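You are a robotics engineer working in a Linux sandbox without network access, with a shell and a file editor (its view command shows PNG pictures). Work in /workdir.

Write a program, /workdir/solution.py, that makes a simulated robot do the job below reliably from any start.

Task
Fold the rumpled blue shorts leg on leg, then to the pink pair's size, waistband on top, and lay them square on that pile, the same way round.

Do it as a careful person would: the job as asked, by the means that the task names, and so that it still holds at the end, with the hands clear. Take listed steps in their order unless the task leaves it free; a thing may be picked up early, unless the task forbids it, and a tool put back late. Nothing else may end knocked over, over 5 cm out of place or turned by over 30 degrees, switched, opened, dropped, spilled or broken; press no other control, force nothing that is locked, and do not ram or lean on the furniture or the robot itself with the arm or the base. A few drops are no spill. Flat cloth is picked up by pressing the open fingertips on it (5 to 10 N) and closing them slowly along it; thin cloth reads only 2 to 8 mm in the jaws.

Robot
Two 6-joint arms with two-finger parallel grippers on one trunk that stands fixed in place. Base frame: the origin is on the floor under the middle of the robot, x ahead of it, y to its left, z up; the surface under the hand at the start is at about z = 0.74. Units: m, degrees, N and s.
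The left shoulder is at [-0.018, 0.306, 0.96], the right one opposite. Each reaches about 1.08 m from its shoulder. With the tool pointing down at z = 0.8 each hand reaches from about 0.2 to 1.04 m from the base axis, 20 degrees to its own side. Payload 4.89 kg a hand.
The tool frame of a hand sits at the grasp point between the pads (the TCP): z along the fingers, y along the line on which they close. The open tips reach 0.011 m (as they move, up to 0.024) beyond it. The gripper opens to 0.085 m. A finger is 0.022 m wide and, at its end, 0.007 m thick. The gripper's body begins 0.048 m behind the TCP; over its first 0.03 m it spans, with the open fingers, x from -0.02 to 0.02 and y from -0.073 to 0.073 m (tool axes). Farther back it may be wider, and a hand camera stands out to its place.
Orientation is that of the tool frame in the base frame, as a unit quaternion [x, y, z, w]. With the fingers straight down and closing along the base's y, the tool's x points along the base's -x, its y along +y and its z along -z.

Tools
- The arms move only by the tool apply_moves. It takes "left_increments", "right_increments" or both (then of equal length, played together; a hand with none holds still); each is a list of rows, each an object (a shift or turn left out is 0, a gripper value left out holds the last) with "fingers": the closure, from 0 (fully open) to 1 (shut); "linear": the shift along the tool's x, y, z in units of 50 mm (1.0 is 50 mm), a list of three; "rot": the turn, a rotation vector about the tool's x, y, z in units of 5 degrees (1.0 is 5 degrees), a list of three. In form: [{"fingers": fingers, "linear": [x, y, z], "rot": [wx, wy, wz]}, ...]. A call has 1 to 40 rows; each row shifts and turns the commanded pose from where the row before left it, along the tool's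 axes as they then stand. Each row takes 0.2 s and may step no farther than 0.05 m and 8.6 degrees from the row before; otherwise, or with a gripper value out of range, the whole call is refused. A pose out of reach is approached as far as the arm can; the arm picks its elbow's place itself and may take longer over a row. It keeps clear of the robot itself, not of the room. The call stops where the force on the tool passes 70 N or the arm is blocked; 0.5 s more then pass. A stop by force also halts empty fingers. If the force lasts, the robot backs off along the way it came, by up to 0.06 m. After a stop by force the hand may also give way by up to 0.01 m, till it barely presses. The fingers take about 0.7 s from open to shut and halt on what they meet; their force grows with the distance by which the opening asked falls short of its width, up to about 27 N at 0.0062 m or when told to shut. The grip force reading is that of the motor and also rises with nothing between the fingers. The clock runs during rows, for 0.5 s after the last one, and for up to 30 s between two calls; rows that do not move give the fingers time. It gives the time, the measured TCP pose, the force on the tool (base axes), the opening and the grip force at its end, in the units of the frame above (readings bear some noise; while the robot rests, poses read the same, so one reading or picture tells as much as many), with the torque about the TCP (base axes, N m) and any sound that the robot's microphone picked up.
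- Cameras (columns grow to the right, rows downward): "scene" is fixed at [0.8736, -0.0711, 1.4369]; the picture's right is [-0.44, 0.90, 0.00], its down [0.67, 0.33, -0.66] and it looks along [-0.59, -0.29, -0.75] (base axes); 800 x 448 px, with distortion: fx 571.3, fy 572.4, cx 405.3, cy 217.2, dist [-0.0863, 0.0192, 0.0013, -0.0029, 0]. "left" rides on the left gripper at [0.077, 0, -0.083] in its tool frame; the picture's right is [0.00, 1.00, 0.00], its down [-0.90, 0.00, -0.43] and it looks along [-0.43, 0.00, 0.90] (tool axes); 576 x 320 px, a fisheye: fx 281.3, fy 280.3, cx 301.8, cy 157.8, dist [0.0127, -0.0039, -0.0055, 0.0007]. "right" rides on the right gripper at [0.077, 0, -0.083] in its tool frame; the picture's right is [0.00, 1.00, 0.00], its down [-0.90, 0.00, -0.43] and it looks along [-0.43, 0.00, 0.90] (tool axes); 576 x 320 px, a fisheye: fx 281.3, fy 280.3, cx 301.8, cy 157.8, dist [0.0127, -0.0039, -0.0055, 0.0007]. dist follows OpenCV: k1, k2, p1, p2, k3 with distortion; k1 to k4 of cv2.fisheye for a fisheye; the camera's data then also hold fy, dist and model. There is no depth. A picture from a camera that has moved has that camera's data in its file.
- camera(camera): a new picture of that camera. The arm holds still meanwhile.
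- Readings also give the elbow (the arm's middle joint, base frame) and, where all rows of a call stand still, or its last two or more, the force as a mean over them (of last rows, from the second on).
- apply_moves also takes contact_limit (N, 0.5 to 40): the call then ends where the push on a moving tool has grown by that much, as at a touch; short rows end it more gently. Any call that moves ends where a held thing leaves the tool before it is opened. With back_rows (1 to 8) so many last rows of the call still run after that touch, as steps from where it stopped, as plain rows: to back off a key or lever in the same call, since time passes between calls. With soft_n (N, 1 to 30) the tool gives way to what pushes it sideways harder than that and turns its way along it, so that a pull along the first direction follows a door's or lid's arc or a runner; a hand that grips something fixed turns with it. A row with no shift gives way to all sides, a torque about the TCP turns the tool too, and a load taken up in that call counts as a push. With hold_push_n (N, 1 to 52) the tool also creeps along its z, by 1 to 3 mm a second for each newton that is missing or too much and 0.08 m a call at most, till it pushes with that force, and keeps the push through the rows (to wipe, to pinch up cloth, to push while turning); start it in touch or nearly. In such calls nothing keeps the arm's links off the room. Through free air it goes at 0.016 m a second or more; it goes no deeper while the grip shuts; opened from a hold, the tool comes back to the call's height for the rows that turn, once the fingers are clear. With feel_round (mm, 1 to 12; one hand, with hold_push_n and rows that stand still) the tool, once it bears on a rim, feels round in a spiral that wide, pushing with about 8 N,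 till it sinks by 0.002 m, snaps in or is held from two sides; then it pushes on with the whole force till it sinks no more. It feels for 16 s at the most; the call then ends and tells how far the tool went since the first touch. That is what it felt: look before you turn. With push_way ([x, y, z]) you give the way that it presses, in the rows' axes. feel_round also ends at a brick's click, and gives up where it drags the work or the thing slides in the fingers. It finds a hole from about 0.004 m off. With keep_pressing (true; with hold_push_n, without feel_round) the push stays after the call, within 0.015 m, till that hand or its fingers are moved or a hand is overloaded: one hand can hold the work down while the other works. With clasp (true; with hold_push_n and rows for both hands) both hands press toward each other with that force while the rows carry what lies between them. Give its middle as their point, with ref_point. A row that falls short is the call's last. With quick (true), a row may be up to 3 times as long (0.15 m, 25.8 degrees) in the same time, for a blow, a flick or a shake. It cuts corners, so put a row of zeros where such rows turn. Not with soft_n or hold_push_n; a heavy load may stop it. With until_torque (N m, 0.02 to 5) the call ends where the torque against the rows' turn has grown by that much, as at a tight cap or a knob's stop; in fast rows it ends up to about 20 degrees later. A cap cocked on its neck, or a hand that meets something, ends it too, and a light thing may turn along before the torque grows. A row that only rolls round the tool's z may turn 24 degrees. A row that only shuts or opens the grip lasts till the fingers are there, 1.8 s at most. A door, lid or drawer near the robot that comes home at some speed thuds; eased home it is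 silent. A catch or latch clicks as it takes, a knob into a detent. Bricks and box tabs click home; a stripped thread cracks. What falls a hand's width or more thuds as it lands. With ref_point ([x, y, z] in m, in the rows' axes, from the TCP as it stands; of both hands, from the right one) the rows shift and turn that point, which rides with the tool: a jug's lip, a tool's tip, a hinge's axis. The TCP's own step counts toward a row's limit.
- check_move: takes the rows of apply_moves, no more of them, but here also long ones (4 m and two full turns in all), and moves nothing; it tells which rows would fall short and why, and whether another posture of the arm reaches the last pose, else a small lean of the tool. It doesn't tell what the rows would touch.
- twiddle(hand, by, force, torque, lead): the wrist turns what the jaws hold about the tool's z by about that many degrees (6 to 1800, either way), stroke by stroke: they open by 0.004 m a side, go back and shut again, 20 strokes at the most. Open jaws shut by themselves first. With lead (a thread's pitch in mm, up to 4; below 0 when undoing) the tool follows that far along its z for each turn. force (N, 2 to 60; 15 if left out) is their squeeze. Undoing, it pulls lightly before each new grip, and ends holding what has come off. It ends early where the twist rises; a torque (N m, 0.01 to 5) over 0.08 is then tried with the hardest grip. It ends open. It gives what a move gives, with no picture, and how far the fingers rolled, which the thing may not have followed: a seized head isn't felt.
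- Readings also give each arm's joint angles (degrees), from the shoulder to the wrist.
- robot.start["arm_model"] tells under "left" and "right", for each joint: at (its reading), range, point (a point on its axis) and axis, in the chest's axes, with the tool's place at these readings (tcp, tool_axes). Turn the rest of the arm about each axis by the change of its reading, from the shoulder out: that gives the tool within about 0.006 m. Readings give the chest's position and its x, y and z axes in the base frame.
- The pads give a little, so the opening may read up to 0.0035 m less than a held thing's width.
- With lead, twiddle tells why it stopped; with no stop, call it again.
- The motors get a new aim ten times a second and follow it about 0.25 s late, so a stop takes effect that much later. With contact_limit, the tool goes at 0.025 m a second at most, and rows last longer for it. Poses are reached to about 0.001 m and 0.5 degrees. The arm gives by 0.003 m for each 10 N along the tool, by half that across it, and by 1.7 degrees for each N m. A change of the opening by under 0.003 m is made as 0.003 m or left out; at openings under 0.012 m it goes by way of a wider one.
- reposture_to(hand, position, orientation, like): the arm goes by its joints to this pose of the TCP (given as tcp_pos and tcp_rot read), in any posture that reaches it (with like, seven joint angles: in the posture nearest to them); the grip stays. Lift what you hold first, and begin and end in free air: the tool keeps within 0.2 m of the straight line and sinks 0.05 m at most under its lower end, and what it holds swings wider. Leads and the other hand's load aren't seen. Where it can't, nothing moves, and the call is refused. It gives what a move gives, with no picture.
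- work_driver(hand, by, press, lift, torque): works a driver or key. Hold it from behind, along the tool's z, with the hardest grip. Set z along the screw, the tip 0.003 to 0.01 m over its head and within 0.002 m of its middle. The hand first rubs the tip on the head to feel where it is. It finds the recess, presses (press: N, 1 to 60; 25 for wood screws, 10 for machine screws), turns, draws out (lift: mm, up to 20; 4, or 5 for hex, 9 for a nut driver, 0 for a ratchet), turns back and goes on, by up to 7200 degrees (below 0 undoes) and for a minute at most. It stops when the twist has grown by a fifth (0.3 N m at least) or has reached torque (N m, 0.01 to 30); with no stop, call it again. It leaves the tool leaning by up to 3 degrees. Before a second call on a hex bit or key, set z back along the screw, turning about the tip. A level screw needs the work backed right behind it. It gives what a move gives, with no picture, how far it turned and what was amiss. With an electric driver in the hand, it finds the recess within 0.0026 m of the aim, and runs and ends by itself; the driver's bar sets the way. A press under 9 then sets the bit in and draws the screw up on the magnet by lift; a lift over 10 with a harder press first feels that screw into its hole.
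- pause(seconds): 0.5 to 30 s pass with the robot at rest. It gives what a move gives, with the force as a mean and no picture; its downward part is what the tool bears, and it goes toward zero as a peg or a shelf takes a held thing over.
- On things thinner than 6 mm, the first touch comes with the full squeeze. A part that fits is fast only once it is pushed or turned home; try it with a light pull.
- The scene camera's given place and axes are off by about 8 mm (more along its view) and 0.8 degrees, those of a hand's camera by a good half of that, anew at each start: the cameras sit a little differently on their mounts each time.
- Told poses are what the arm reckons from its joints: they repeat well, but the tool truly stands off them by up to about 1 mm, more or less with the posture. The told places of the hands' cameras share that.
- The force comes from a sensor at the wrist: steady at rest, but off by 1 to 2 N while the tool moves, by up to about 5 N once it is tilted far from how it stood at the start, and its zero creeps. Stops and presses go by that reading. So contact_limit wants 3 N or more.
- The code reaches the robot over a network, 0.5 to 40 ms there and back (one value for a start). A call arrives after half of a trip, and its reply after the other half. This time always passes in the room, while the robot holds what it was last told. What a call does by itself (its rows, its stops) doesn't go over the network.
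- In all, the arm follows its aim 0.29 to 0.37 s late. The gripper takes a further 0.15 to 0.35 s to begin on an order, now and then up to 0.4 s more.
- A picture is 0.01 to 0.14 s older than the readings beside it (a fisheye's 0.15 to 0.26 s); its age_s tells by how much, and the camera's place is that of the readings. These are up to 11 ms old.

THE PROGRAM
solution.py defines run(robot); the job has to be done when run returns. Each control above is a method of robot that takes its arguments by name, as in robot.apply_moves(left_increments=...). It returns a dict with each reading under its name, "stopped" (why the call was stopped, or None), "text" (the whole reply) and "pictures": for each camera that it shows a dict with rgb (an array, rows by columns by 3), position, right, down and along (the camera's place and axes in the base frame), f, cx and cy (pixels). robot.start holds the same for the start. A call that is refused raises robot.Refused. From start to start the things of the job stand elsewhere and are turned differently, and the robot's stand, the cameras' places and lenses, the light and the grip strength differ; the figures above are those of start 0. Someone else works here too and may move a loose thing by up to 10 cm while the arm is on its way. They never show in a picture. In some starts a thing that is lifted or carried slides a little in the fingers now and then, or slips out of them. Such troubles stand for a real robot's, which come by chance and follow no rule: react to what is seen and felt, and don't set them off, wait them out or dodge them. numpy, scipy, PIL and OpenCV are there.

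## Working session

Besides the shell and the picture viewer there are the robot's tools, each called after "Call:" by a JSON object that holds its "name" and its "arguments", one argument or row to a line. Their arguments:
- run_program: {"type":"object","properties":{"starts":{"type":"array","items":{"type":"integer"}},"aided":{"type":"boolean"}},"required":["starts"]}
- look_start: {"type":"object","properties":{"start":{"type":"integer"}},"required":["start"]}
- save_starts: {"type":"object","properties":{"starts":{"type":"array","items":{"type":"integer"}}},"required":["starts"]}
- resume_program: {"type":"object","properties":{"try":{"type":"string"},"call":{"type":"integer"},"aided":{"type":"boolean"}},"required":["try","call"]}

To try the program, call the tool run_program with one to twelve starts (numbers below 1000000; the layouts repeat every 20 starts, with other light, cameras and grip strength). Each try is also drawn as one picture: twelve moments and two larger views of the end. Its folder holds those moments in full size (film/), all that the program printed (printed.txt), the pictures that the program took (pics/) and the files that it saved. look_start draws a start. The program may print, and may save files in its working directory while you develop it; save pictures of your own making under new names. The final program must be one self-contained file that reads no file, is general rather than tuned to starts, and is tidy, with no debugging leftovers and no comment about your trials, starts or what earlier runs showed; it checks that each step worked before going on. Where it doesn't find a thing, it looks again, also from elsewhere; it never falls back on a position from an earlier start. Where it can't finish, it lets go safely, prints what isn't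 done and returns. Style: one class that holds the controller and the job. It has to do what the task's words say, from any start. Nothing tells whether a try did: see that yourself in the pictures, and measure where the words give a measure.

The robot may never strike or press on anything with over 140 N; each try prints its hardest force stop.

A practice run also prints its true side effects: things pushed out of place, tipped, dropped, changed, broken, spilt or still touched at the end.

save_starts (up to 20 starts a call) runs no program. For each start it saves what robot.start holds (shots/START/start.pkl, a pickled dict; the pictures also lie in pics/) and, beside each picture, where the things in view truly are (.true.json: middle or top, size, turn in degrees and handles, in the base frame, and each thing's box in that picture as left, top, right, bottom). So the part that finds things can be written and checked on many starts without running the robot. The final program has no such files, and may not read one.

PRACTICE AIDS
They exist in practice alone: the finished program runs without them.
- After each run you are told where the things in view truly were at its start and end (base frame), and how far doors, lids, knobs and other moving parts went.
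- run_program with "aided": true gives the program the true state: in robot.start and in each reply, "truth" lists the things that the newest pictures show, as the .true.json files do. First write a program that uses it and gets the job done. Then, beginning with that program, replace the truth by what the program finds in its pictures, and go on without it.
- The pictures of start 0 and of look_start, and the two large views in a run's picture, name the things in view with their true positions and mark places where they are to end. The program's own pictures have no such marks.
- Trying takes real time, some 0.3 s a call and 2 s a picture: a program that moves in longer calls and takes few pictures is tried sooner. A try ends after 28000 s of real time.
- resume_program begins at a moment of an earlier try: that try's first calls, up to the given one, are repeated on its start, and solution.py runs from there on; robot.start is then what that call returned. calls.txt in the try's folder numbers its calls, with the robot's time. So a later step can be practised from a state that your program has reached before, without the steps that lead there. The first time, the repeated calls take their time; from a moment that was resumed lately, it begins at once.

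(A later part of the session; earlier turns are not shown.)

View /workdir/dev/m1.png

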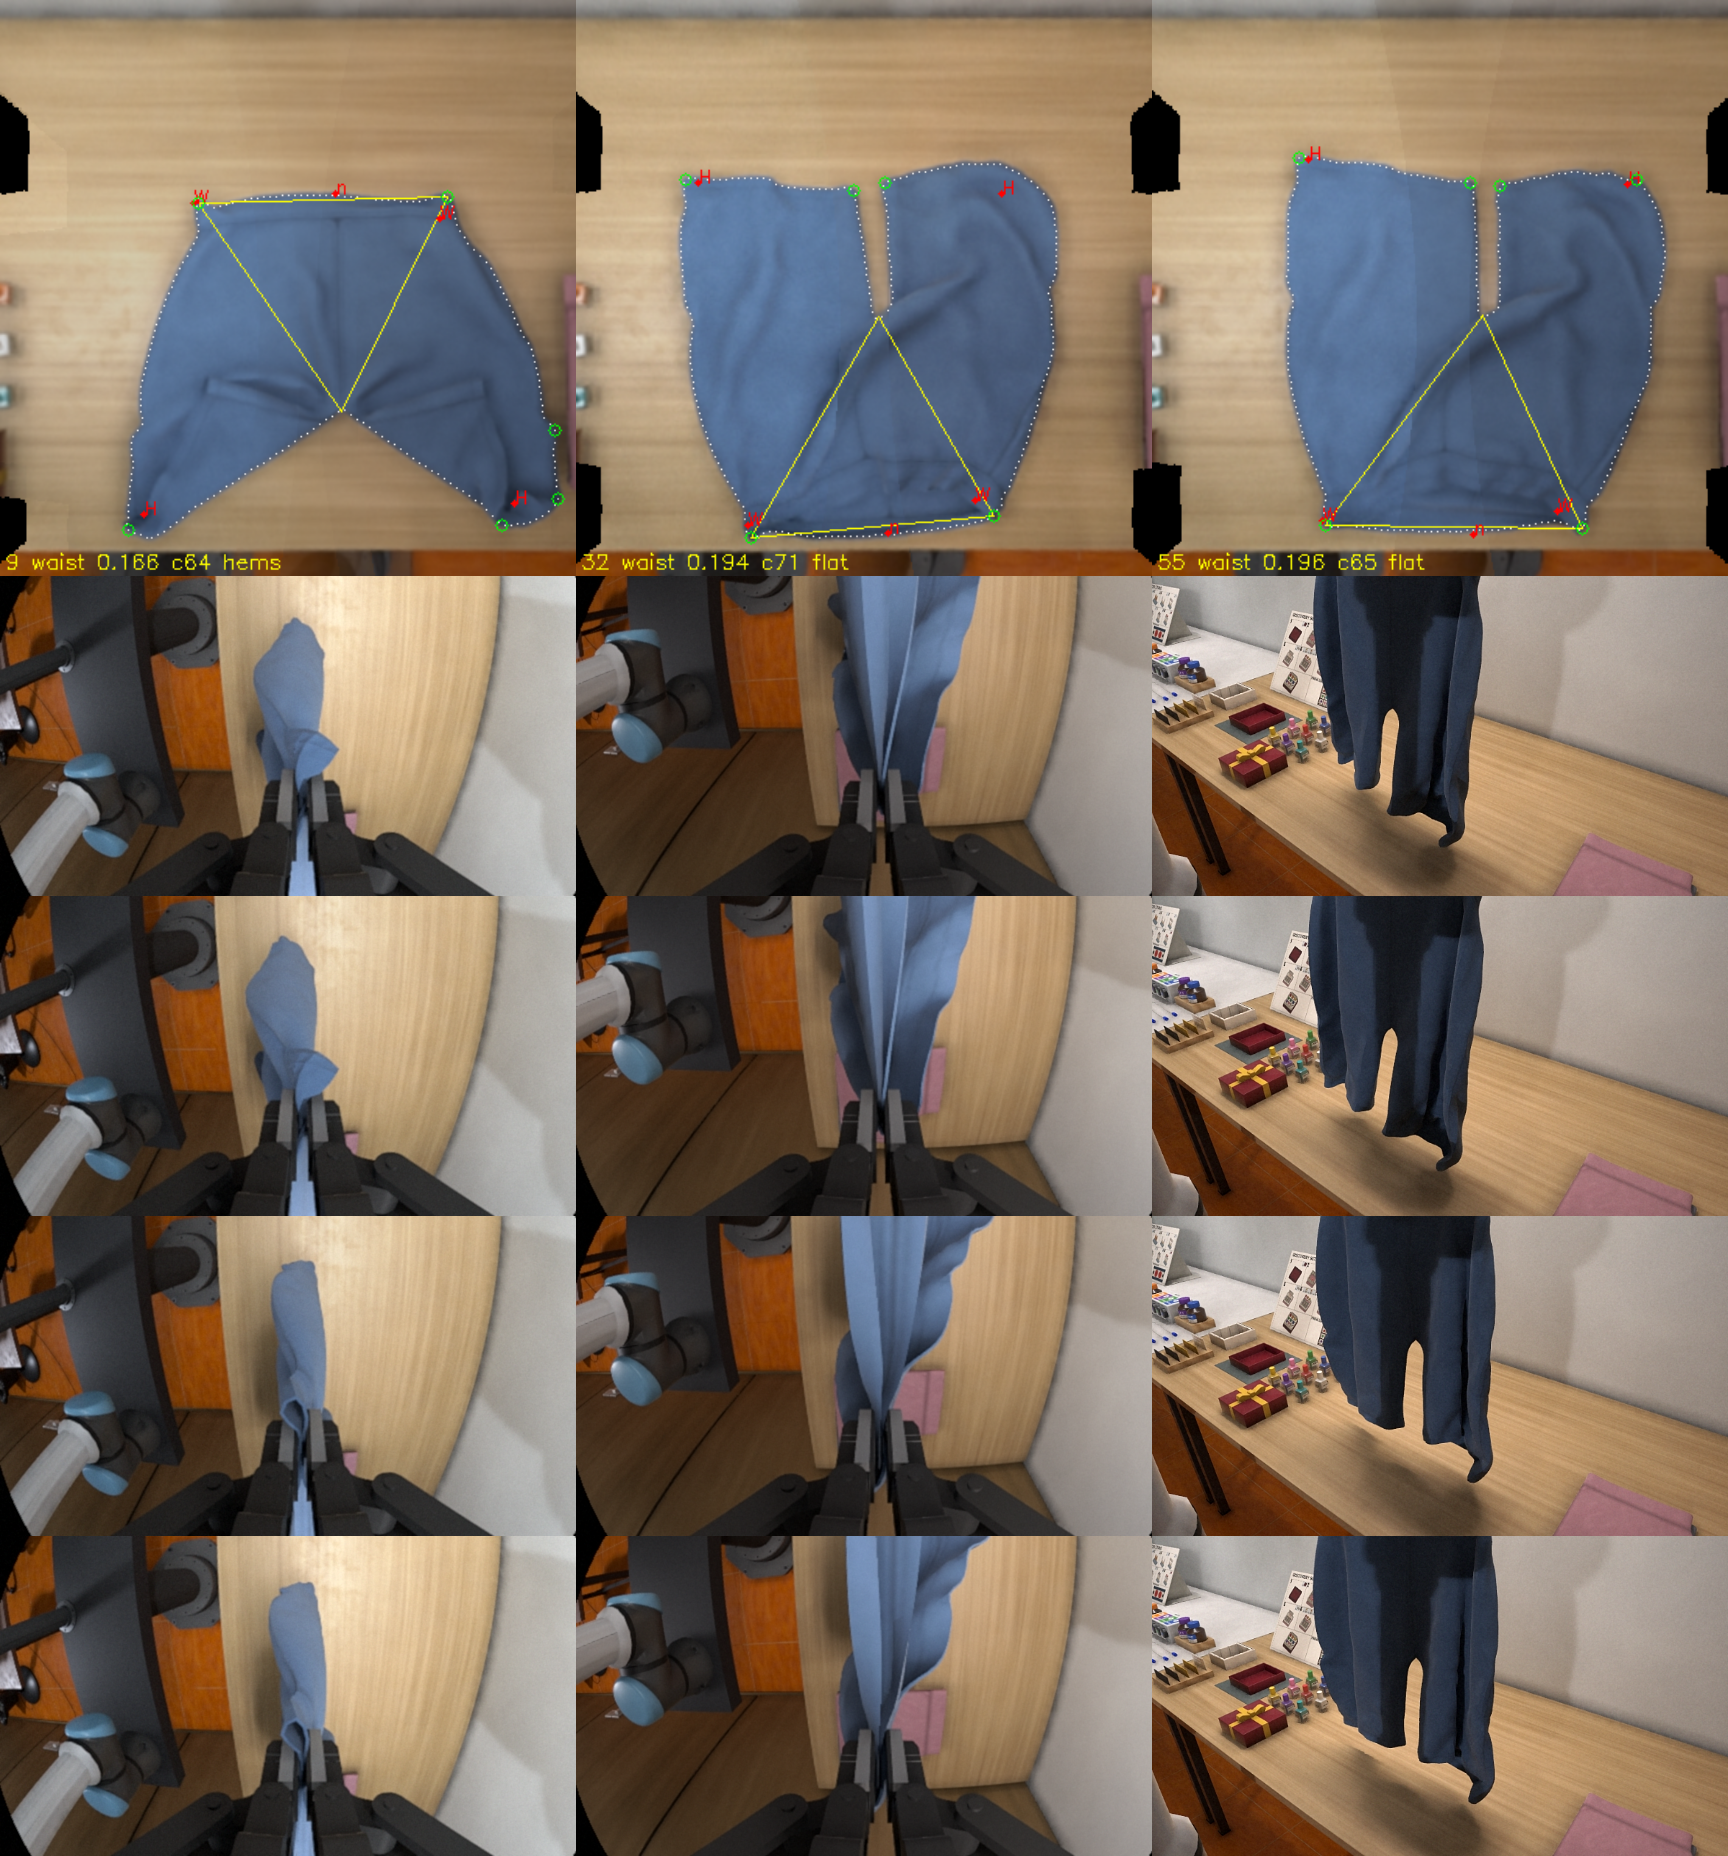

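```bash
cd /workdir && cp dev/main.py solution.py && wc -l dev/main.py && cat dev/build.sh && sed -n 1,330p dev/main.py
```

```text
953 dev/main.py
cd /workdir; (cat dev/main.py dev/spy.py; echo "STEPS_DEV=${1:-12}"; cat dev/t_dev.py) > solution.py
"""Folds the blue shorts leg on leg, then to the pink pair's size, and lays them on that pile.

The hand cameras map the table before each step, and the step is chosen from what they show: open the heap,
lay the shorts flat, fold the legs together, fold them onto the pile. An untidy fold is undone and made again.
A pile out of both hands' reach is slid nearer for the last fold and pushed back after it.

A pose is [x, y, z, yaw, lean_x, lean_y]: the place of the shut fingertips, the tool's turn about
the vertical, and how far the fingers swing from straight down toward the base's x and y (degrees).
"""
from itertools import combinations, permutations, product
from types import SimpleNamespace

import cv2
import numpy as np
from scipy import ndimage, optimize
from scipy.spatial.transform import Rotation as Rot

HANDS = ("left", "right")
SIDE = {"left": 1.0, "right": -1.0}
OTHER = {"left": "right", "right": "left"}
TABLE = 0.74        # height of the table
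PILE = 0.032        # height of the pile on it
JAW = 0.085         # widest opening
TIP = 0.023         # from the TCP to the shut fingertips
STRETCHED = 0.80    # from shoulder to wrist, arm nearly straight
FARTHEST = 1.03     # x that both hands reach together, high over the table
CAMERA = np.array([0.077, 0.0, -0.083 - TIP])                         # from the fingertips, in tool axes
GIRTH = np.array([0.07, 0.085, 0.085, 0.08, 0.08, 0.08, 0.07, 0.04])  # room around each point of an arm's skeleton
CELL = 0.002        # of the map on which pictures are merged
GRID = np.stack(np.meshgrid(np.arange(0.1, 1.3, CELL), np.arange(-1.1, 1.1, CELL), indexing="ij"), -1)
WOOD = ((-0.5, -0.16), (-0.35, -0.09))  # least and most tint of the table
LAST_REDO = 50      # the last step at which an untidy fold is undone
MOST_STEPS = 66
MOST_SETBACKS = 8   # in a row

# How hanging shorts are laid out, by the kind of hold: (share of the way back, height, offset to the left).
# They are flung where the wall leaves them room to swing out, and swept more gently where it does not.
FLINGS = {"narrow": ((0, 0.5, 0), (0, 0.43, -0.007), (0.12, 0.37, -0.013), (0.7, 0.135, -0.08), (1, 0.012, 0)),
          "wide": ((0, 0.48, 0), (0, 0.39, 0), (0.1, 0.31, 0), (1, 0.012, 0)),
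          "waist": ((0, 0.52, 0), (0, 0.43, 0), (0.1, 0.36, 0), (1, 0.012, 0))}
SWEEPS = {"narrow": ((0, 0.49, 0), (0.06, 0.46, -0.007), (0.12, 0.43, -0.013), (0.7, 0.155, -0.08), (1, 0.012, 0)),
          "wide": ((0, 0.53, 0), (0, 0.42, 0), (0.05, 0.385, 0), (0.1, 0.35, 0), (0.28, 0.31, 0), (1, 0.012, 0)),
          "waist": ((0, 0.53, 0), (0, 0.45, 0), (0.06, 0.425, 0), (0.125, 0.395, 0), (1, 0.012, 0))}


def unit(v):
    return np.asarray(v, float) / (np.linalg.norm(v) + 1e-12)


def distance(a, b):
    return np.linalg.norm(np.subtract(a, b), axis=-1)


def heading(v):
    return float(np.degrees(np.arctan2(v[1], v[0])))


def toward(angle):
    return np.array([np.cos(np.radians(angle)), np.sin(np.radians(angle))])


def left_of(v):
    return np.array([-v[1], v[0]])


def wrap(angle, period=360.0):
    return (angle + period / 2) % period - period / 2


# ---------------------------------------------------------------- the arms

def pose_at(xy, height, yaw, lean=(0.0, 0.0)):
    return np.array([xy[0], xy[1], TABLE + height, yaw, lean[0], lean[1]])


def axes(pose):
    """The tool's axes, as columns in the base frame."""
    swing = Rot.from_rotvec([pose[5], -pose[4], 0.0], degrees=True)
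    return (swing * Rot.from_rotvec([0.0, 0.0, pose[3]], degrees=True)).as_matrix() * [-1, 1, -1]


def shortening(opening):
    """How far the fingertips draw back as the jaws open."""
    return TIP + 0.0332 - np.sqrt(0.0572 ** 2 - (opening / 2 - 0.006) ** 2)


def shoulder(hand):
    return np.array([0.06, 0.42 * SIDE[hand], 0.96])


def pan(hand, wrist):
    """The heading of the arm's plane when its wrist is there."""
    d = wrist[:2] - shoulder(hand)[:2]
    return heading(d) + SIDE[hand] * np.degrees(np.arcsin(min(0.134 / np.linalg.norm(d), 1.0)))


def skeleton(hand, pose):
    """The upper arm's root, both sides of the elbow, the three wrist joints, the gripper's body and its camera."""
    R = axes(pose)
    wrist = pose[:3] - (0.242 + TIP) * R[:, 2]
    out = np.append(toward(pan(hand, wrist)), 0.0)
    across = np.append(left_of(out), 0.0)
    offset = 0.134 * SIDE[hand] * across
    knuckle = wrist - 0.1 * unit(np.cross(R[:, 2], across))
    arm = knuckle + offset - shoulder(hand)
    length = np.linalg.norm(arm)
    rise = np.arctan2(arm[2], arm @ out) + np.arccos(min((0.425 ** 2 + length ** 2 - 0.392 ** 2) / (0.85 * length), 1.0))
    elbow = shoulder(hand) + 0.425 * (np.cos(rise) * out + [0, 0, np.sin(rise)])
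    return np.array([shoulder(hand) - offset, elbow - offset, elbow, knuckle + offset, knuckle, wrist,
                     pose[:3] - 0.09 * R[:, 2], pose[:3] + R @ CAMERA])


def trespass(poses, room):
    """By how much the poses overstep the arms' reach, the walls, the table and each other (m)."""
    over, beads = [], []
    for hand, pose in poses.items():
        bones = skeleton(hand, pose)
        over += [distance(bones[3], shoulder(hand)) - STRETCHED,
                 0.3 - distance(bones[5, :2], shoulder(hand)[:2]),
                 max(np.max(bones[:, 0] + GIRTH), pose[0] + 0.04) - room.back,
                 room.side - min(np.min(bones[:, 1] - GIRTH), pose[1] - 0.03),
                 min(pose[2], TABLE + 0.1) + 0.045 - bones[7, 2]]
        chain = np.column_stack([bones, 0.88 * GIRTH])
        beads.append(np.linspace(chain[:-1], chain[1:], 6).reshape(-1, 4))
    if len(beads) == 2:
        a, b = beads[0][:, None], beads[1]
        over.append(np.max(a[..., 3] + b[:, 3] - distance(a[..., :3], b[:, :3])))
    return np.maximum(over, 0.0)


def leaned(poses, room):
    """The poses with the fingers leaned by as little as makes them workable."""
    def with_lean(extra):
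        return {h: p + [0, 0, 0, 0, *e] for (h, p), e in zip(poses.items(), extra.reshape(-1, 2))}

    def cost(extra):
        return np.append(extra, 2000 * trespass(with_lean(extra), room))

    if not trespass(poses, room).any():
        return poses
    return with_lean(optimize.least_squares(cost, np.ones(2 * len(poses)), bounds=(-55, 55), ftol=1e-3, max_nfev=30).x)


def workable(poses, room):
    """The leaned poses, drawn in toward easy reach together where leaning is not enough."""
    for _ in range(30):
        result = leaned(poses, room)
        over = trespass(result, room).max()
        if over < 0.006:
            break
        inward = unit([0.55, 0.0] - np.mean([p[:2] for p in poses.values()], 0)) * [1.0, 0.3]
        poses = {h: p + [*unit(inward) * max(over, 0.01), 0, 0, 0, 0] for h, p in poses.items()}
    return result


# ---------------------------------------------------------------- the pictures

def project(pic, points):
    """Pixels of base-frame points in a hand camera's fisheye picture, and their angle off its axis."""
    x, y, z = np.moveaxis((points - pic.position) @ pic.axes, -1, 0)
    r = np.hypot(x, y) + 1e-12
    angle = np.arctan2(r, z)
    bent = angle * np.polyval([*pic.dist[3::-1], 1.0], angle ** 2) / r
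    return np.stack([pic.f * x * bent + pic.cx, pic.fy * y * bent + pic.cy], -1).astype(np.float32), angle


def past_fingers(pic, pose):
    """The pixels that the open fingers of the camera's own hand leave free."""
    mask = np.ones(pic.rgb.shape[:2], np.uint8)
    parts = (((-0.016, 0.016), (0.037, 0.057), (-0.053, -0.008)), ((-0.02, 0.022), (0.034, 0.072), (-0.073, -0.045)))
    for side, part in product((-1, 1), parts):
        box = np.array(list(product(*part))) * [1, side, 1]
        cv2.fillConvexPoly(mask, cv2.convexHull(project(pic, pose[:3] + box @ axes(pose).T)[0].astype(np.int32)), 0)
    return mask


def tint(rgb):
    """How cold and how magenta colours are, whatever their brightness."""
    r, g, b = np.moveaxis(np.log(rgb + 5.0), -1, 0)
    return b - r, r + b - 2 * g


def white_balance(pic):
    """The gains for red, green and blue under which the table, the brighter half of the picture, looks like wood."""
    found = np.median(tint(pic.rgb[pic.rgb[..., 1] >= np.median(pic.rgb[pic.free > 0, 1])]), 1)
    cold, magenta = found - np.clip(found, *WOOD)
    return np.exp([(cold - magenta) / 2, 0.0, -(cold + magenta) / 2])


def top_view(pictures, height):
    """The pictures merged into a map of the level plane that high over the table."""
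    plane = np.dstack([GRID, np.full(GRID.shape[:2], TABLE + height)])
    total, weights = np.zeros(plane.shape), np.zeros(plane.shape[:2])
    for pic in pictures:
        pixels, angle = project(pic, plane)
        weight = cv2.remap(pic.free, pixels, None, cv2.INTER_NEAREST) * (angle < 0.98) / distance(plane, pic.position) ** 16
        total += cv2.remap(pic.rgb, pixels, None, cv2.INTER_LINEAR, borderMode=cv2.BORDER_REPLICATE) * pic.gains * weight[..., None]
        weights += weight
    rgb = total / np.maximum(weights, 1e-9)[..., None]
    cold, magenta = tint(cv2.GaussianBlur(rgb, (0, 0), 0.8))
    return SimpleNamespace(rgb=rgb, seen=weights > 0, cold=cold, magenta=magenta, blue=cold > 0.14,
                           pink=(magenta > 0.15) & (cold > -0.62) & (cold < 0.05))


def trued(pic, error):
    """The picture with its camera's turn, shift and focal length corrected."""
    return SimpleNamespace(**{**vars(pic), "axes": pic.axes @ Rot.from_rotvec(error[:3]).as_matrix(),
                              "position": pic.position + pic.axes @ error[3:6],
                              "f": pic.f * (1 + error[6]), "fy": pic.fy * (1 + error[6])})


def matches(first, second):
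    """Where the same details lie on the maps of two pictures."""
    views = [top_view([pic], 0.01) for pic in (first, second)]
    grey = [v.rgb[..., 0] / (cv2.GaussianBlur(v.rgb[..., 0], (0, 0), 6) + 10) for v in views]
    grey = [np.clip(250 * g - 110, 0, 255).astype(np.uint8) for g in grey]
    shared = ndimage.minimum_filter(views[0].seen & views[1].seen, 41).astype(np.uint8)
    spots = cv2.goodFeaturesToTrack(grey[0], 80, 0.02, 8, mask=shared, blockSize=9)
    if spots is None:
        return np.zeros((2, 0, 3))
    moved, found, _ = cv2.calcOpticalFlowPyrLK(*grey, spots, None, winSize=(25, 25), maxLevel=1)
    return [np.insert(GRID[0, 0] + CELL * p[found == 1][:, ::-1], 2, TABLE + 0.01, 1) for p in (spots, moved)]


def camera_error(pictures):
    """The correction under which pictures taken at one place, with the hand turned, agree best."""
    pairs = [(pair, matches(*pair)) for pair in combinations(pictures, 2)]

    def corrected(pic, points, error):
        x, y, z = ((points - pic.position) @ pic.axes).T
        pic, off = trued(pic, error), np.hypot(x, y) + 1e-9
        rays = np.column_stack([x, y, off / np.tan(np.arctan2(off, z) / (1 + error[6]))]) @ pic.axes.T
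        return (pic.position + rays * (points[:, 2:] - pic.position[2]) / rays[:, 2:])[:, :2]

    def misfit(error):
        apart = np.vstack([corrected(a, here, error) - corrected(b, there, error) for (a, b), (here, there) in pairs])
        return np.append(np.arcsinh(apart / 0.0007), error / np.repeat([0.008, 0.004, 0.012], [3, 3, 1]))

    return optimize.least_squares(misfit, np.zeros(7), x_scale=0.005).x


def patch(mask, least=0.012):
    """The largest patch in a mask of the map, or None if it is smaller than `least` (m^2)."""
    labels, _ = ndimage.label(ndimage.binary_opening(mask, np.ones((3, 3))))
    sizes = np.bincount(labels.ravel(), minlength=2)[1:] * CELL ** 2
    if sizes.max() < least:
        return None
    mask = ndimage.binary_fill_holes(labels == 1 + sizes.argmax())
    contour = cv2.findContours(mask.astype(np.uint8), cv2.RETR_EXTERNAL, cv2.CHAIN_APPROX_NONE)[0][0][:, 0]
    points = GRID[mask]
    return SimpleNamespace(mask=mask, points=points, centre=points.mean(0), area=len(points) * CELL ** 2,
                           outline=GRID[contour[:, 1], contour[:, 0]])


def creased(view, shape):
    """The points of the cloth that lie in the shadow of a crease."""
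    grey = cv2.GaussianBlur(np.log(view.rgb.sum(2) + 15), (0, 0), 1.5)
    return GRID[(ndimage.grey_closing(grey, 11) - grey > 0.09) & ndimage.minimum_filter(shape.mask, 11)]


def extreme(shape, direction):
    return shape.outline[np.argmax(shape.outline @ direction)]


def inward(shape, point):
    """The way into the cloth from a point of its outline."""
    return unit(shape.points[distance(shape.points, point) < 0.045].mean(0) - point)


def corners(shape):
    """The outline's outward corners, each with its angle."""
    angles = np.array([np.sum(distance(shape.points, p) < 0.04) for p in shape.outline[::2]]) * CELL ** 2 * 360 / (np.pi * 0.04 ** 2)
    angles += np.linspace(0, 0.01, len(angles))
    sharp = (angles == ndimage.minimum_filter1d(angles, 21, mode="wrap")) & (angles < 150)
    return list(zip(shape.outline[::2][sharp], angles[sharp]))


def notches(shape):
    """The deepest point of each bay in the outline."""
    hull = np.sort(cv2.convexHull(shape.outline.astype(np.float32), returnPoints=False).ravel())
    for a, b in zip(hull, np.append(hull[1:], hull[0] + len(shape.outline))):
        bay = np.take(shape.outline, range(a, b + 1), 0, mode="wrap")
        depth = np.abs((bay - bay[0]) @ left_of(unit(bay[-1] - bay[0])))
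        if depth.max() > 0.03:
            yield bay[depth > depth.max() - 0.004].mean(0)


def find_waistband(shape):
    """The waistband's ends and the crotch, if the shorts lie spread with these in their outline."""
    best = None
    for ((a, angle_a), (b, angle_b)), crotch in product(combinations(corners(shape), 2), notches(shape)):
        middle, across = (a + b) / 2, unit(a - b)
        down = left_of(across) * np.sign(left_of(across) @ (crotch - middle))
        bulge = distance(np.linspace(a, b, 12)[:, None], shape.outline).min(1).max()
        flaws = [(distance(a, b) - 0.345) / 0.055, ((crotch - middle) @ down - 0.278) / 0.042, (crotch - middle) @ across / 0.06,
                 (shape.centre - middle) @ across / 0.04, np.max((shape.outline - middle) @ down) / 0.51,
                 bulge / 0.035, max(angle_a, angle_b) / 145, 0.115 / shape.area]
        if np.abs(flaws).max() < 1 and (best is None or np.linalg.norm(flaws) < best.flaw):
            best = SimpleNamespace(ends=(a, b), middle=middle, down=down, crotch=crotch, bulge=bulge, flaw=np.linalg.norm(flaws))
    return best


def lies_flat(shape, waist, leeway):
    """Whether the shorts lie smooth, with both legs side by side and pointing away from the robot."""
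    down = unit(waist.crotch - waist.middle)
    probes = [waist.crotch + down * along + left_of(down) * side * out
              for side in (-1, 1) for along, out in ((0.135, 0.1), (0.125, 0.17), (0.0, 0.2))]
    flaws = [(0.22 - shape.area) / 0.012, waist.bulge / 0.015, len(shape.creases) / 650,
             np.sum(distance(shape.creases, waist.crotch - 0.1 * down) < 0.11) / 150]
    return (max(flaws) < leeway and distance(*waist.ends) > 0.335 and abs(heading(down)) < 50
            and all(distance(shape.points, p).min() < 0.004 for p in probes))


def lies_front_up(shape, waist):
    """The front is cut lower than the back: when it is on top, the waistband's seam lies farther inside the outline."""
    along, across = np.meshgrid(np.arange(-0.03, 0.13, CELL), np.arange(-0.04, 0.04, CELL))
    points = waist.middle + along[..., None] * waist.down + across[..., None] * left_of(waist.down)
    cells = tuple(np.round((points - GRID[0, 0]) / CELL).astype(int).T)
    shade = np.log(shape.view.rgb.sum(2) + 15)[cells].mean(1)[shape.mask[cells].mean(1) > 0.5]
    depth = CELL * np.arange(len(shade))
    return depth[np.argmax((ndimage.grey_closing(shade, 15) - shade) * (np.abs(depth - 0.054) < 0.027))] > 0.045


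def find_strip(shape, leeway):
    """The shorts' long axis, from the waistband to the hems, if they lie smoothly leg on leg."""
    axis = np.linalg.eigh(np.cov(shape.points.T))[1][:, 1]
    axis *= -np.sign(np.sum(((shape.points - shape.centre) @ axis) ** 3))
    waist_in, waist_out, hem_in, hem_out = (extreme(shape, a * axis + b * left_of(axis)) for a, b in ((-1, -0.9), (-1, 0.7), (1, -0.8), (1, 0.8)))
    flaws = [(distance(waist_in, waist_out) - 0.17) / 0.03, (distance(hem_in, hem_out) - 0.26) / 0.04,
             (distance(waist_in, hem_in) - 0.449) / 0.035, (distance(waist_out, hem_out) - 0.472) / 0.028,
```

```bash
cd /workdir && sed -n 330,660p dev/main.py
```

```text
             (distance(waist_in, hem_in) - 0.449) / 0.035, (distance(waist_out, hem_out) - 0.472) / 0.028,
             (shape.area - 0.114) / 0.008, np.sum((shape.creases - shape.centre) @ axis < 0) / 1200, len(shape.creases) / 2000]
    return axis if np.abs(flaws).max() < leeway else None


def find_pile(shape):
    """The pink pair's middle, size and outline about the middle, the way from its fold to its waistband, and that to its open side."""
    centre, size, angle = cv2.minAreaRect(shape.outline.astype(np.float32))
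    empty = centre - shape.centre
    out = toward(angle if size[0] > size[1] else angle + 90)
    up, out = (way * np.sign(way @ empty) for way in (left_of(out), out))
    return SimpleNamespace(centre=np.array(centre), size=np.sort(size), outline=shape.outline - centre, up=up, out=out)


def on_pile(pile, points):
    """The points in the pile's own axes."""
    return (points - pile.centre) @ np.column_stack([pile.up, pile.out])


def off_pile(pile, points):
    """How far the points lie outside the pile's edges."""
    return np.max(np.abs(on_pile(pile, points)) - pile.size / 2, -1)


def untidiness(packet, pile):
    """The worst way in which the folded shorts differ from the pile under them; 1 is the most that is still neat."""
    outline = on_pile(pile, packet.outline)
    beyond = np.array([-outline.min(0), outline.max(0)]) - pile.size / 2 - [[0.003, 0.003], [0.003, 0.004]]
    apart = distance(packet.outline[:, None], pile.centre + pile.outline).min(1)
    grey = np.log(packet.view.rgb.sum(2) + 15)
    ripples = cv2.GaussianBlur(grey, (0, 0), 2.5) - cv2.GaussianBlur(grey, (0, 0), 8)
    seat = np.abs(on_pile(pile, GRID) + pile.size / 2 - 0.11).max(-1) < 0.07
    pink = patch(packet.view.pink, 0.002)
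    return max(np.abs(beyond).max() / 0.015, np.abs(beyond.sum(0)).max() / 0.018, apart.mean() / 0.012, ripples[seat].std() / 0.032,
               len(packet.creases) / 2200, off_pile(pile, pink.outline).max() / 0.018 if pink else 0.0)


def find_room(view, shorts, pink):
    """The table's near edge, the walls behind it and beside the pile, and where other things begin on its left."""
    xs, ys = GRID[:, 0, 0], GRID[0, :, 1]
    bare = view.seen & ~ndimage.maximum_filter(shorts.mask | pink.mask, 13)
    colour = np.ma.array(view.cold, mask=~bare | (np.abs(ys - shorts.centre[1]) > 0.3))
    step = np.ma.median(np.abs(sum(np.roll(colour, i, 0) - np.roll(colour, -i, 0) for i in range(1, 7)) / 5), 1).filled(1.0)
    edges = xs[(step > 0.18) & (step == ndimage.maximum_filter1d(step, 15))]
    near = np.max(edges[edges < shorts.centre[0] - 0.1], initial=xs[0])
    back = np.min(edges[edges > shorts.centre[0] + 0.1], initial=xs[-1])
    rows = (xs > near + 0.03) & (xs < back - 0.03)
    things = bare & ((np.abs(view.cold - np.ma.median(colour[rows])) > 0.42) | (view.magenta > 0.11))
    things = ndimage.binary_opening(things, np.ones((5, 5)))[rows].any(0)
    left = np.min(ys[things & (ys > shorts.points[:, 1].max())], initial=shorts.centre[1] + 0.5)
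    return SimpleNamespace(near=near, back=back - 0.01, left=left - 0.01, side=pink.points[:, 1].min() - 0.025)


# ---------------------------------------------------------------- the robot and its job

class Setback(Exception):
    """A step went wrong; the hands let go and the job goes on from what is then seen."""


class ShortsFolder:
    def __init__(self, robot):
        self.robot = robot
        self.state = robot.start
        self.errors = {h: np.zeros(7) for h in HANDS}
        self.gains = {}
        self.room = SimpleNamespace(back=np.inf, side=-np.inf)
        self.middle = np.array([0.55, 0.0])  # of the free part of the table, between the pile and the other things
        self.pile = None
        self.home = None        # where the pile belongs, once it has been drawn out
        self.drawn = False
        self.done = ["sought"]  # what has been done to the shorts, step by step
        self.let_go = []        # where both hands last laid down their corners, once for each time in a row they held them
        self.misses = 0         # pinches in a row that caught nothing
        self.setbacks = 0       # steps in a row that went wrong
        self.steps = 0

    # Moving

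    def pose(self, hand):
        R = Rot.from_quat(self.state[hand + "_tcp_rot"]).as_matrix()
        tip = self.state[hand + "_tcp_pos"] + TIP * R[:, 2]
        _, _, z, w = Rot.from_matrix(R * [-1, 1, -1]).as_quat()
        arm = pan(hand, tip - 0.265 * R[:, 2])
        lean = unit(R[:2, 2]) * np.degrees(np.arccos(min(-R[2, 2], 1.0)))
        return np.array([*tip, arm + wrap(2 * heading((w, z)) - arm), *lean])

    def send(self, rows, **options):
        self.state = self.robot.apply_moves(**{h + "_increments": r for h, r in rows.items()}, **options)
        if self.state["stopped"]:
            raise Setback(self.state["stopped"])

    def follow(self, path, speed, opening=None):
        """Takes the hands in straight lines through a list of {hand: pose}."""
        step, turn = 0.2 * speed, 40 * speed if speed > 0.22 else 7.0
        at = {h: self.pose(h) for h in path[0]}
        rows = {h: [] for h in at}
        for goal in path:
            count = int(max(max(distance(goal[h][:3], at[h][:3]) / step, distance(goal[h][3:], at[h][3:]) / turn) for h in at)) + 1
            for h in at:
                line = np.linspace(at[h], goal[h], count + 1)
                for a, b in zip(line, line[1:]):
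                    A, B = axes(a), axes(b)
                    shift = b[:3] - a[:3] - TIP * (B[:, 2] - A[:, 2])
                    rows[h].append({"linear": (A.T @ shift / 0.05).tolist(),
                                    "rot": (Rot.from_matrix(A.T @ B).as_rotvec(degrees=True) / 5).tolist(),
                                    **({} if opening is None else {"fingers": 1 - opening / JAW})})
            at = goal
        for i in range(0, max(map(len, rows.values())), 40):
            self.send({h: r[i:i + 40] for h, r in rows.items()}, quick=speed > 0.22)
        if any(distance(self.pose(h)[:3], at[h][:3]) > 0.025 for h in at):
            raise Setback("a hand fell short of its goal")

    def move(self, path, speed=0.4, opening=None):
        """Follows the path, with the fingers leaned as reach, the walls and the other arm demand."""
        at = {h: self.pose(h) for h in path[0]}
        steps, stride = [], 0.2 * speed * max(int(0.62 / speed), 1)
        for goal in path:
            count = int(max(distance(goal[h][:3], at[h][:3]) for h in at) / stride) + 1
            steps += [workable({h: at[h] + (goal[h] - at[h]) * (i + 1) / count for h in at}, self.room) for i in range(count)]
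            at = goal
        self.follow(steps, speed, opening)

    def lifted(self, hands, by, onward=(0.0, 0.0)):
        return {h: self.pose(h) + [*onward, by, 0, 0, 0] for h in hands}

    # Looking

    def look(self, places, yaws, height=0.54, roll=0.0):
        """Pictures from straight above the places, {hand: xy}."""
        goals = {}
        for h, xy in places.items():
            goals[h] = pose_at(xy, height, yaws[h], [roll, 0] - 15 * toward(yaws[h]))
            goals[h][:3] -= axes(goals[h]) @ CAMERA
        self.move([goals], opening=JAW)
        self.state = self.robot.pause(seconds=0.5)
        pictures = []
        for h in places:
            pic = SimpleNamespace(**self.robot.camera(camera=h)["pictures"][h])
            pic.axes = np.column_stack([pic.right, pic.down, pic.along])
            pic.free = past_fingers(pic, self.pose(h))
            pic.gains = self.gains.setdefault(h, white_balance(pic))
            pictures.append(trued(pic, self.errors[h]))
        return pictures

    def look_around(self, xy, yaw=90.0, roll=0.0):
        """A picture from each hand, on either side of the place."""
        return self.look({h: np.add(xy, [0, 0.18 * SIDE[h]]) for h in HANDS}, {h: yaw * SIDE[h] for h in HANDS}, roll=roll)

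    def get_bearings(self):
        """Finds the shorts and the pile, trues the hand cameras and measures the free part of the table."""
        for place in ((0.52, 0.05), (0.7, 0.05), (0.52, 0.3)):
            view = top_view(self.look_around(place, 0.0), 0.02)
            shorts, pink = patch(view.blue), patch(view.pink, 0.03)
            if shorts and pink:
                break
        else:
            raise Setback("the blue shorts and the pink pair are not both in sight")
        self.room.side = pink.points[:, 1].min() - 0.025
        looks = [self.look_around(shorts.centre, *turn) for turn in ((0, 0), (90, 18), (90, -10))]
        pictures = []
        for h, own in zip(HANDS, zip(*looks)):
            self.errors[h] = camera_error(own)
            pictures += [trued(pic, self.errors[h]) for pic in own]
        pink = self.see_pile(pink.centre)
        view = top_view(pictures, 0.0)
        self.room = find_room(view, patch(view.blue) or shorts, pink)
        self.centre_work()
        self.done.append("found")

    def centre_work(self):
        self.middle = np.array([self.room.near + self.room.back, self.room.left + self.pile.centre[1] + self.pile.size[1] / 2]) / 2

    def search(self, colour, height, look, xy):
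        """The patch of that colour, sought at the place, around it and then all over the table until it is seen whole."""
        near = [(look, xy + shift) for shift in ((0, 0), (-0.05, -0.05), (0.04, 0.05))]
        wide = [(self.look_around, self.middle + shift) for shift in ((-0.12, -0.2), (-0.12, 0.2))]
        pictures = []
        for glance, place in near + wide:
            pictures += glance(place)
            view = top_view(pictures, height)
            shape = patch(getattr(view, colour), 0.025)
            if shape and view.seen[ndimage.maximum_filter(shape.mask, 7)].all():
                shape.creases, shape.view = creased(view, shape), view
                return shape
        raise Setback(f"the {colour} shorts are not in sight")

    def look_at_pile(self, xy):
        return self.look({"right": xy + [0, 0.07]}, {"right": 0.0}, 0.5)

    def see_pile(self, about):
        """Measures the pile anew."""
        pink = self.search("pink", PILE - 0.004, self.look_at_pile, about)
        pile = find_pile(pink)
        if self.pile and (np.abs(pile.size - self.pile.size).max() > 0.015 or min(pile.up @ self.pile.up, pile.out @ self.pile.out) < 0):
            raise Setback("the pile is partly hidden")
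        self.pile = pile
        return pink

    def survey(self):
        """The shorts on the table; the pile is looked at again if it shows where it should not."""
        shorts = self.search("blue", 0.008, self.look_around, self.middle - [0.05, 0])
        pink = patch(shorts.view.pink)
        if pink and off_pile(self.pile, pink.outline).max() > 0.03:
            self.see_pile(self.pile.centre)
            if not self.drawn:
                self.centre_work()
        return shorts

    # Holding cloth

    def pinchable(self, xy):
        """Whether the fingers keep clear there of the table's edge, the wall, the other things and the pile's edge."""
        return (self.room.near + 0.025 < xy[0] < self.room.back - 0.04 and xy[1] < self.room.left - 0.045
                and not -0.04 < off_pile(self.pile, xy) < 0.05)

    def plan_pinches(self, grips, turn, free=0.0):
        """The best poses for {hand: (xy, heading of the jaws)} from which the hands can turn on by `turn`, and their cost."""
        choices = []
        for h, (xy, jaws) in grips.items():
            options = []
            for flip, off, pitch in product((-90, 90), np.arange(-free, free + 1, 30.0), range(-32, 33, 8)):
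                yaw = pan(h, xy) + wrap(jaws + flip + off - pan(h, xy))
                height = PILE * (off_pile(self.pile, xy) < 0.01) + 0.003 + 0.011 * abs(np.sin(np.radians(pitch)))
                pose = pose_at(xy, height, yaw, pitch * toward(yaw))
                twist = max(abs(yaw - pan(h, xy)), abs(yaw + turn + 25))
                options.append((abs(pitch) + 0.4 * abs(off) + 0.02 * twist + 10 * max(twist - 135, 0) + 1e4 * trespass({h: pose}, self.room).max(), pose))
            choices.append(sorted(options, key=lambda option: option[0])[:14])
        plans = [(dict(zip(grips, poses)), sum(costs)) for costs, poses in (zip(*pair) for pair in product(*choices))]
        return min(((poses, cost + 1e4 * trespass(poses, self.room).max()) for poses, cost in plans), key=lambda plan: plan[1])

    def pinch(self, poses, opening, thickness=0.0):
        """Presses the open fingertips on the cloth, closes them along it and lifts it a little."""
        def tips(height):
            return {h: p + [*(shortening(opening) * axes(p)[:, 2] + [0, 0, height]), 0, 0, 0] for h, p in poses.items()}

        self.misses += 1
        self.move([tips(0.1)], opening=opening)
        self.follow([tips(0.03), tips(0.01), tips(0.003), tips(0.0)], 0.2)
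        for _ in range(3):
            light = [h for h in poses if self.state[h + "_ft_force"][2] < 5.0]
            if light:
                self.send({h: [{}] * 4 for h in light}, hold_push_n=7)
        widths = [*np.linspace(opening, 0.014, int(opening / 0.008)), 0.0]
        closing = [{"fingers": 1 - b / JAW, "linear": [0, 0, (shortening(b) - shortening(a)) / 0.05]} for a, b in zip(widths, widths[1:])]
        self.send({h: closing + [{}] * 5 + [{"linear": (axes(p)[2] * rise / 0.05).tolist()} for rise in (0.002, 0.002, 0.004, 0.004, 0.008)]
                   for h, p in poses.items()})
        self.tighten(poses)
        if not all(self.holds(h) and self.state[h + "_grip_width"] > thickness for h in poses):
            raise Setback("a pinch caught too little cloth")
        self.misses = 0
        self.done.append("lifted")

    def tighten(self, hands):
        """Shuts weak grips anew."""
        for _ in range(2):
            weak = [h for h in hands if self.state[h + "_grip_force"] < 14]
            if weak:
                self.send({h: [{"fingers": 1 - (self.state[h + "_grip_width"] + 0.003) / JAW}, {"fingers": 1.0}] for h in weak})

    def holds(self, hand):
        return 0.0002 < self.state[hand + "_grip_width"] < 0.03

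    def carry(self, path, speed=0.18):
        """Moves with the cloth and checks that it is still held."""
        self.move(path, speed)
        if not all(map(self.holds, path[0])):
            raise Setback("the cloth slipped out of a hand")

    def release(self, hands, opening=0.045, onward=(0.0, 0.0)):
        """Lets go, after easing any stretch that would make the cloth spring, and tips the held edge over `onward`."""
        if len(hands) == 2 and self.tension() > 1.5:
            now = {h: self.pose(h) for h in hands}
            ease = unit(now["left"][:3] - now["right"][:3]) * min(0.0005 * self.tension(), 0.008)
            self.follow([{h: now[h] - [*SIDE[h] * ease, 0, 0, 0] for h in hands}], 0.1)
        self.send({h: [{"fingers": 1 - opening / JAW}] for h in hands})
        self.let_go = [self.pose(h)[:2] for h in hands]
        self.move([self.lifted(hands, rise, onward) for rise in (0.02, 0.1)], 0.2)

    def hold(self):
        """What both hands hold, as (middle x, y, height, heading from right to left, span), and a function from such figures to poses."""
        now = {h: self.pose(h) for h in HANDS}
        line, middle = now["left"][:2] - now["right"][:2], (now["left"] + now["right"]) / 2

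        def poses(x, y, height, angle, span, tilt=0.0):
            half = span / 2 * toward(tilt)
            return {h: pose_at((x, y) + SIDE[h] * half[0] * toward(angle), height - SIDE[h] * half[1],
                               now[h][3] + wrap(angle - heading(line))) for h in HANDS}

        return np.array([*middle[:2], middle[2] - TABLE, 90 + wrap(heading(line) - 90), np.linalg.norm(line)]), poses

    def tension(self):
        """The pull of the cloth between the hands (N)."""
        line = unit(self.pose("left")[:3] - self.pose("right")[:3])
        return np.subtract(self.state["right_ft_force"], self.state["left_ft_force"]) @ line / 2

    def stand_aside(self, hand):
        y = max(self.middle[1] + 0.45, 0.3) if hand == "left" else self.middle[1] - 0.42
        self.move([{hand: pose_at((0.45, y), 0.4, 0.0)}], opening=JAW)

    # Laying the shorts out flat

    def trail(self, hand):
        """Lets the shorts hang free from one hand and draws them out along the table."""
        start = self.pose(hand)
        ends = {"left": self.room.left - 0.13, "right": self.pile.centre[1] + self.pile.size[1] / 2 + 0.09}
        first, last = (np.array([self.middle[0] - 0.08, y]) for y in (ends[OTHER[hand]] + 0.07 * SIDE[hand], ends[hand]))
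        self.carry([{hand: pose_at(start[:2], max(start[2] - TABLE, 0.45), start[3])}, {hand: pose_at(first, 0.64, start[3])}], 0.22)
        self.carry([{hand: pose_at(first + t * (last - first), height, start[3])} for t, height in ((0, 0.54), (0.2, 0.46), (1, 0.04))])
        self.release([hand])
        self.let_go = []
        self.done[-1] = "shaken out"

    def shake_out(self, grip):
        """Picks the shorts up by their top layer alone, so that whatever is folded falls open."""
        poses, _ = min((self.plan_pinches({h: grip}, 0.0, 60) for h in HANDS), key=lambda plan: plan[1])
        hand, = poses
        self.stand_aside(OTHER[hand])
        self.pinch(poses, 0.042 if self.misses else 0.03)
        self.trail(hand)

    def times_held(self, point):
        return sum(distance(point, held) < 0.07 for held in self.let_go)

    def top_grip(self, shorts):
        """Inside the sharpest fresh corner; after each miss it is the next one, and the shorts' middle comes last."""
        points = [point for point, _ in sorted(corners(shorts), key=lambda corner: corner[1] + 40 * self.times_held(corner[0]))]
        grips = [(point + 0.04 * inward(shorts, point), heading(inward(shorts, point)) + 90) for point in points]
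        grips = [grip for grip in grips if self.pinchable(grip[0])]
        grips.append((min(shorts.points[::25], key=lambda p: distance(p, shorts.centre) - self.pinchable(p)), 90.0))
        return grips[self.misses % len(grips)]
```

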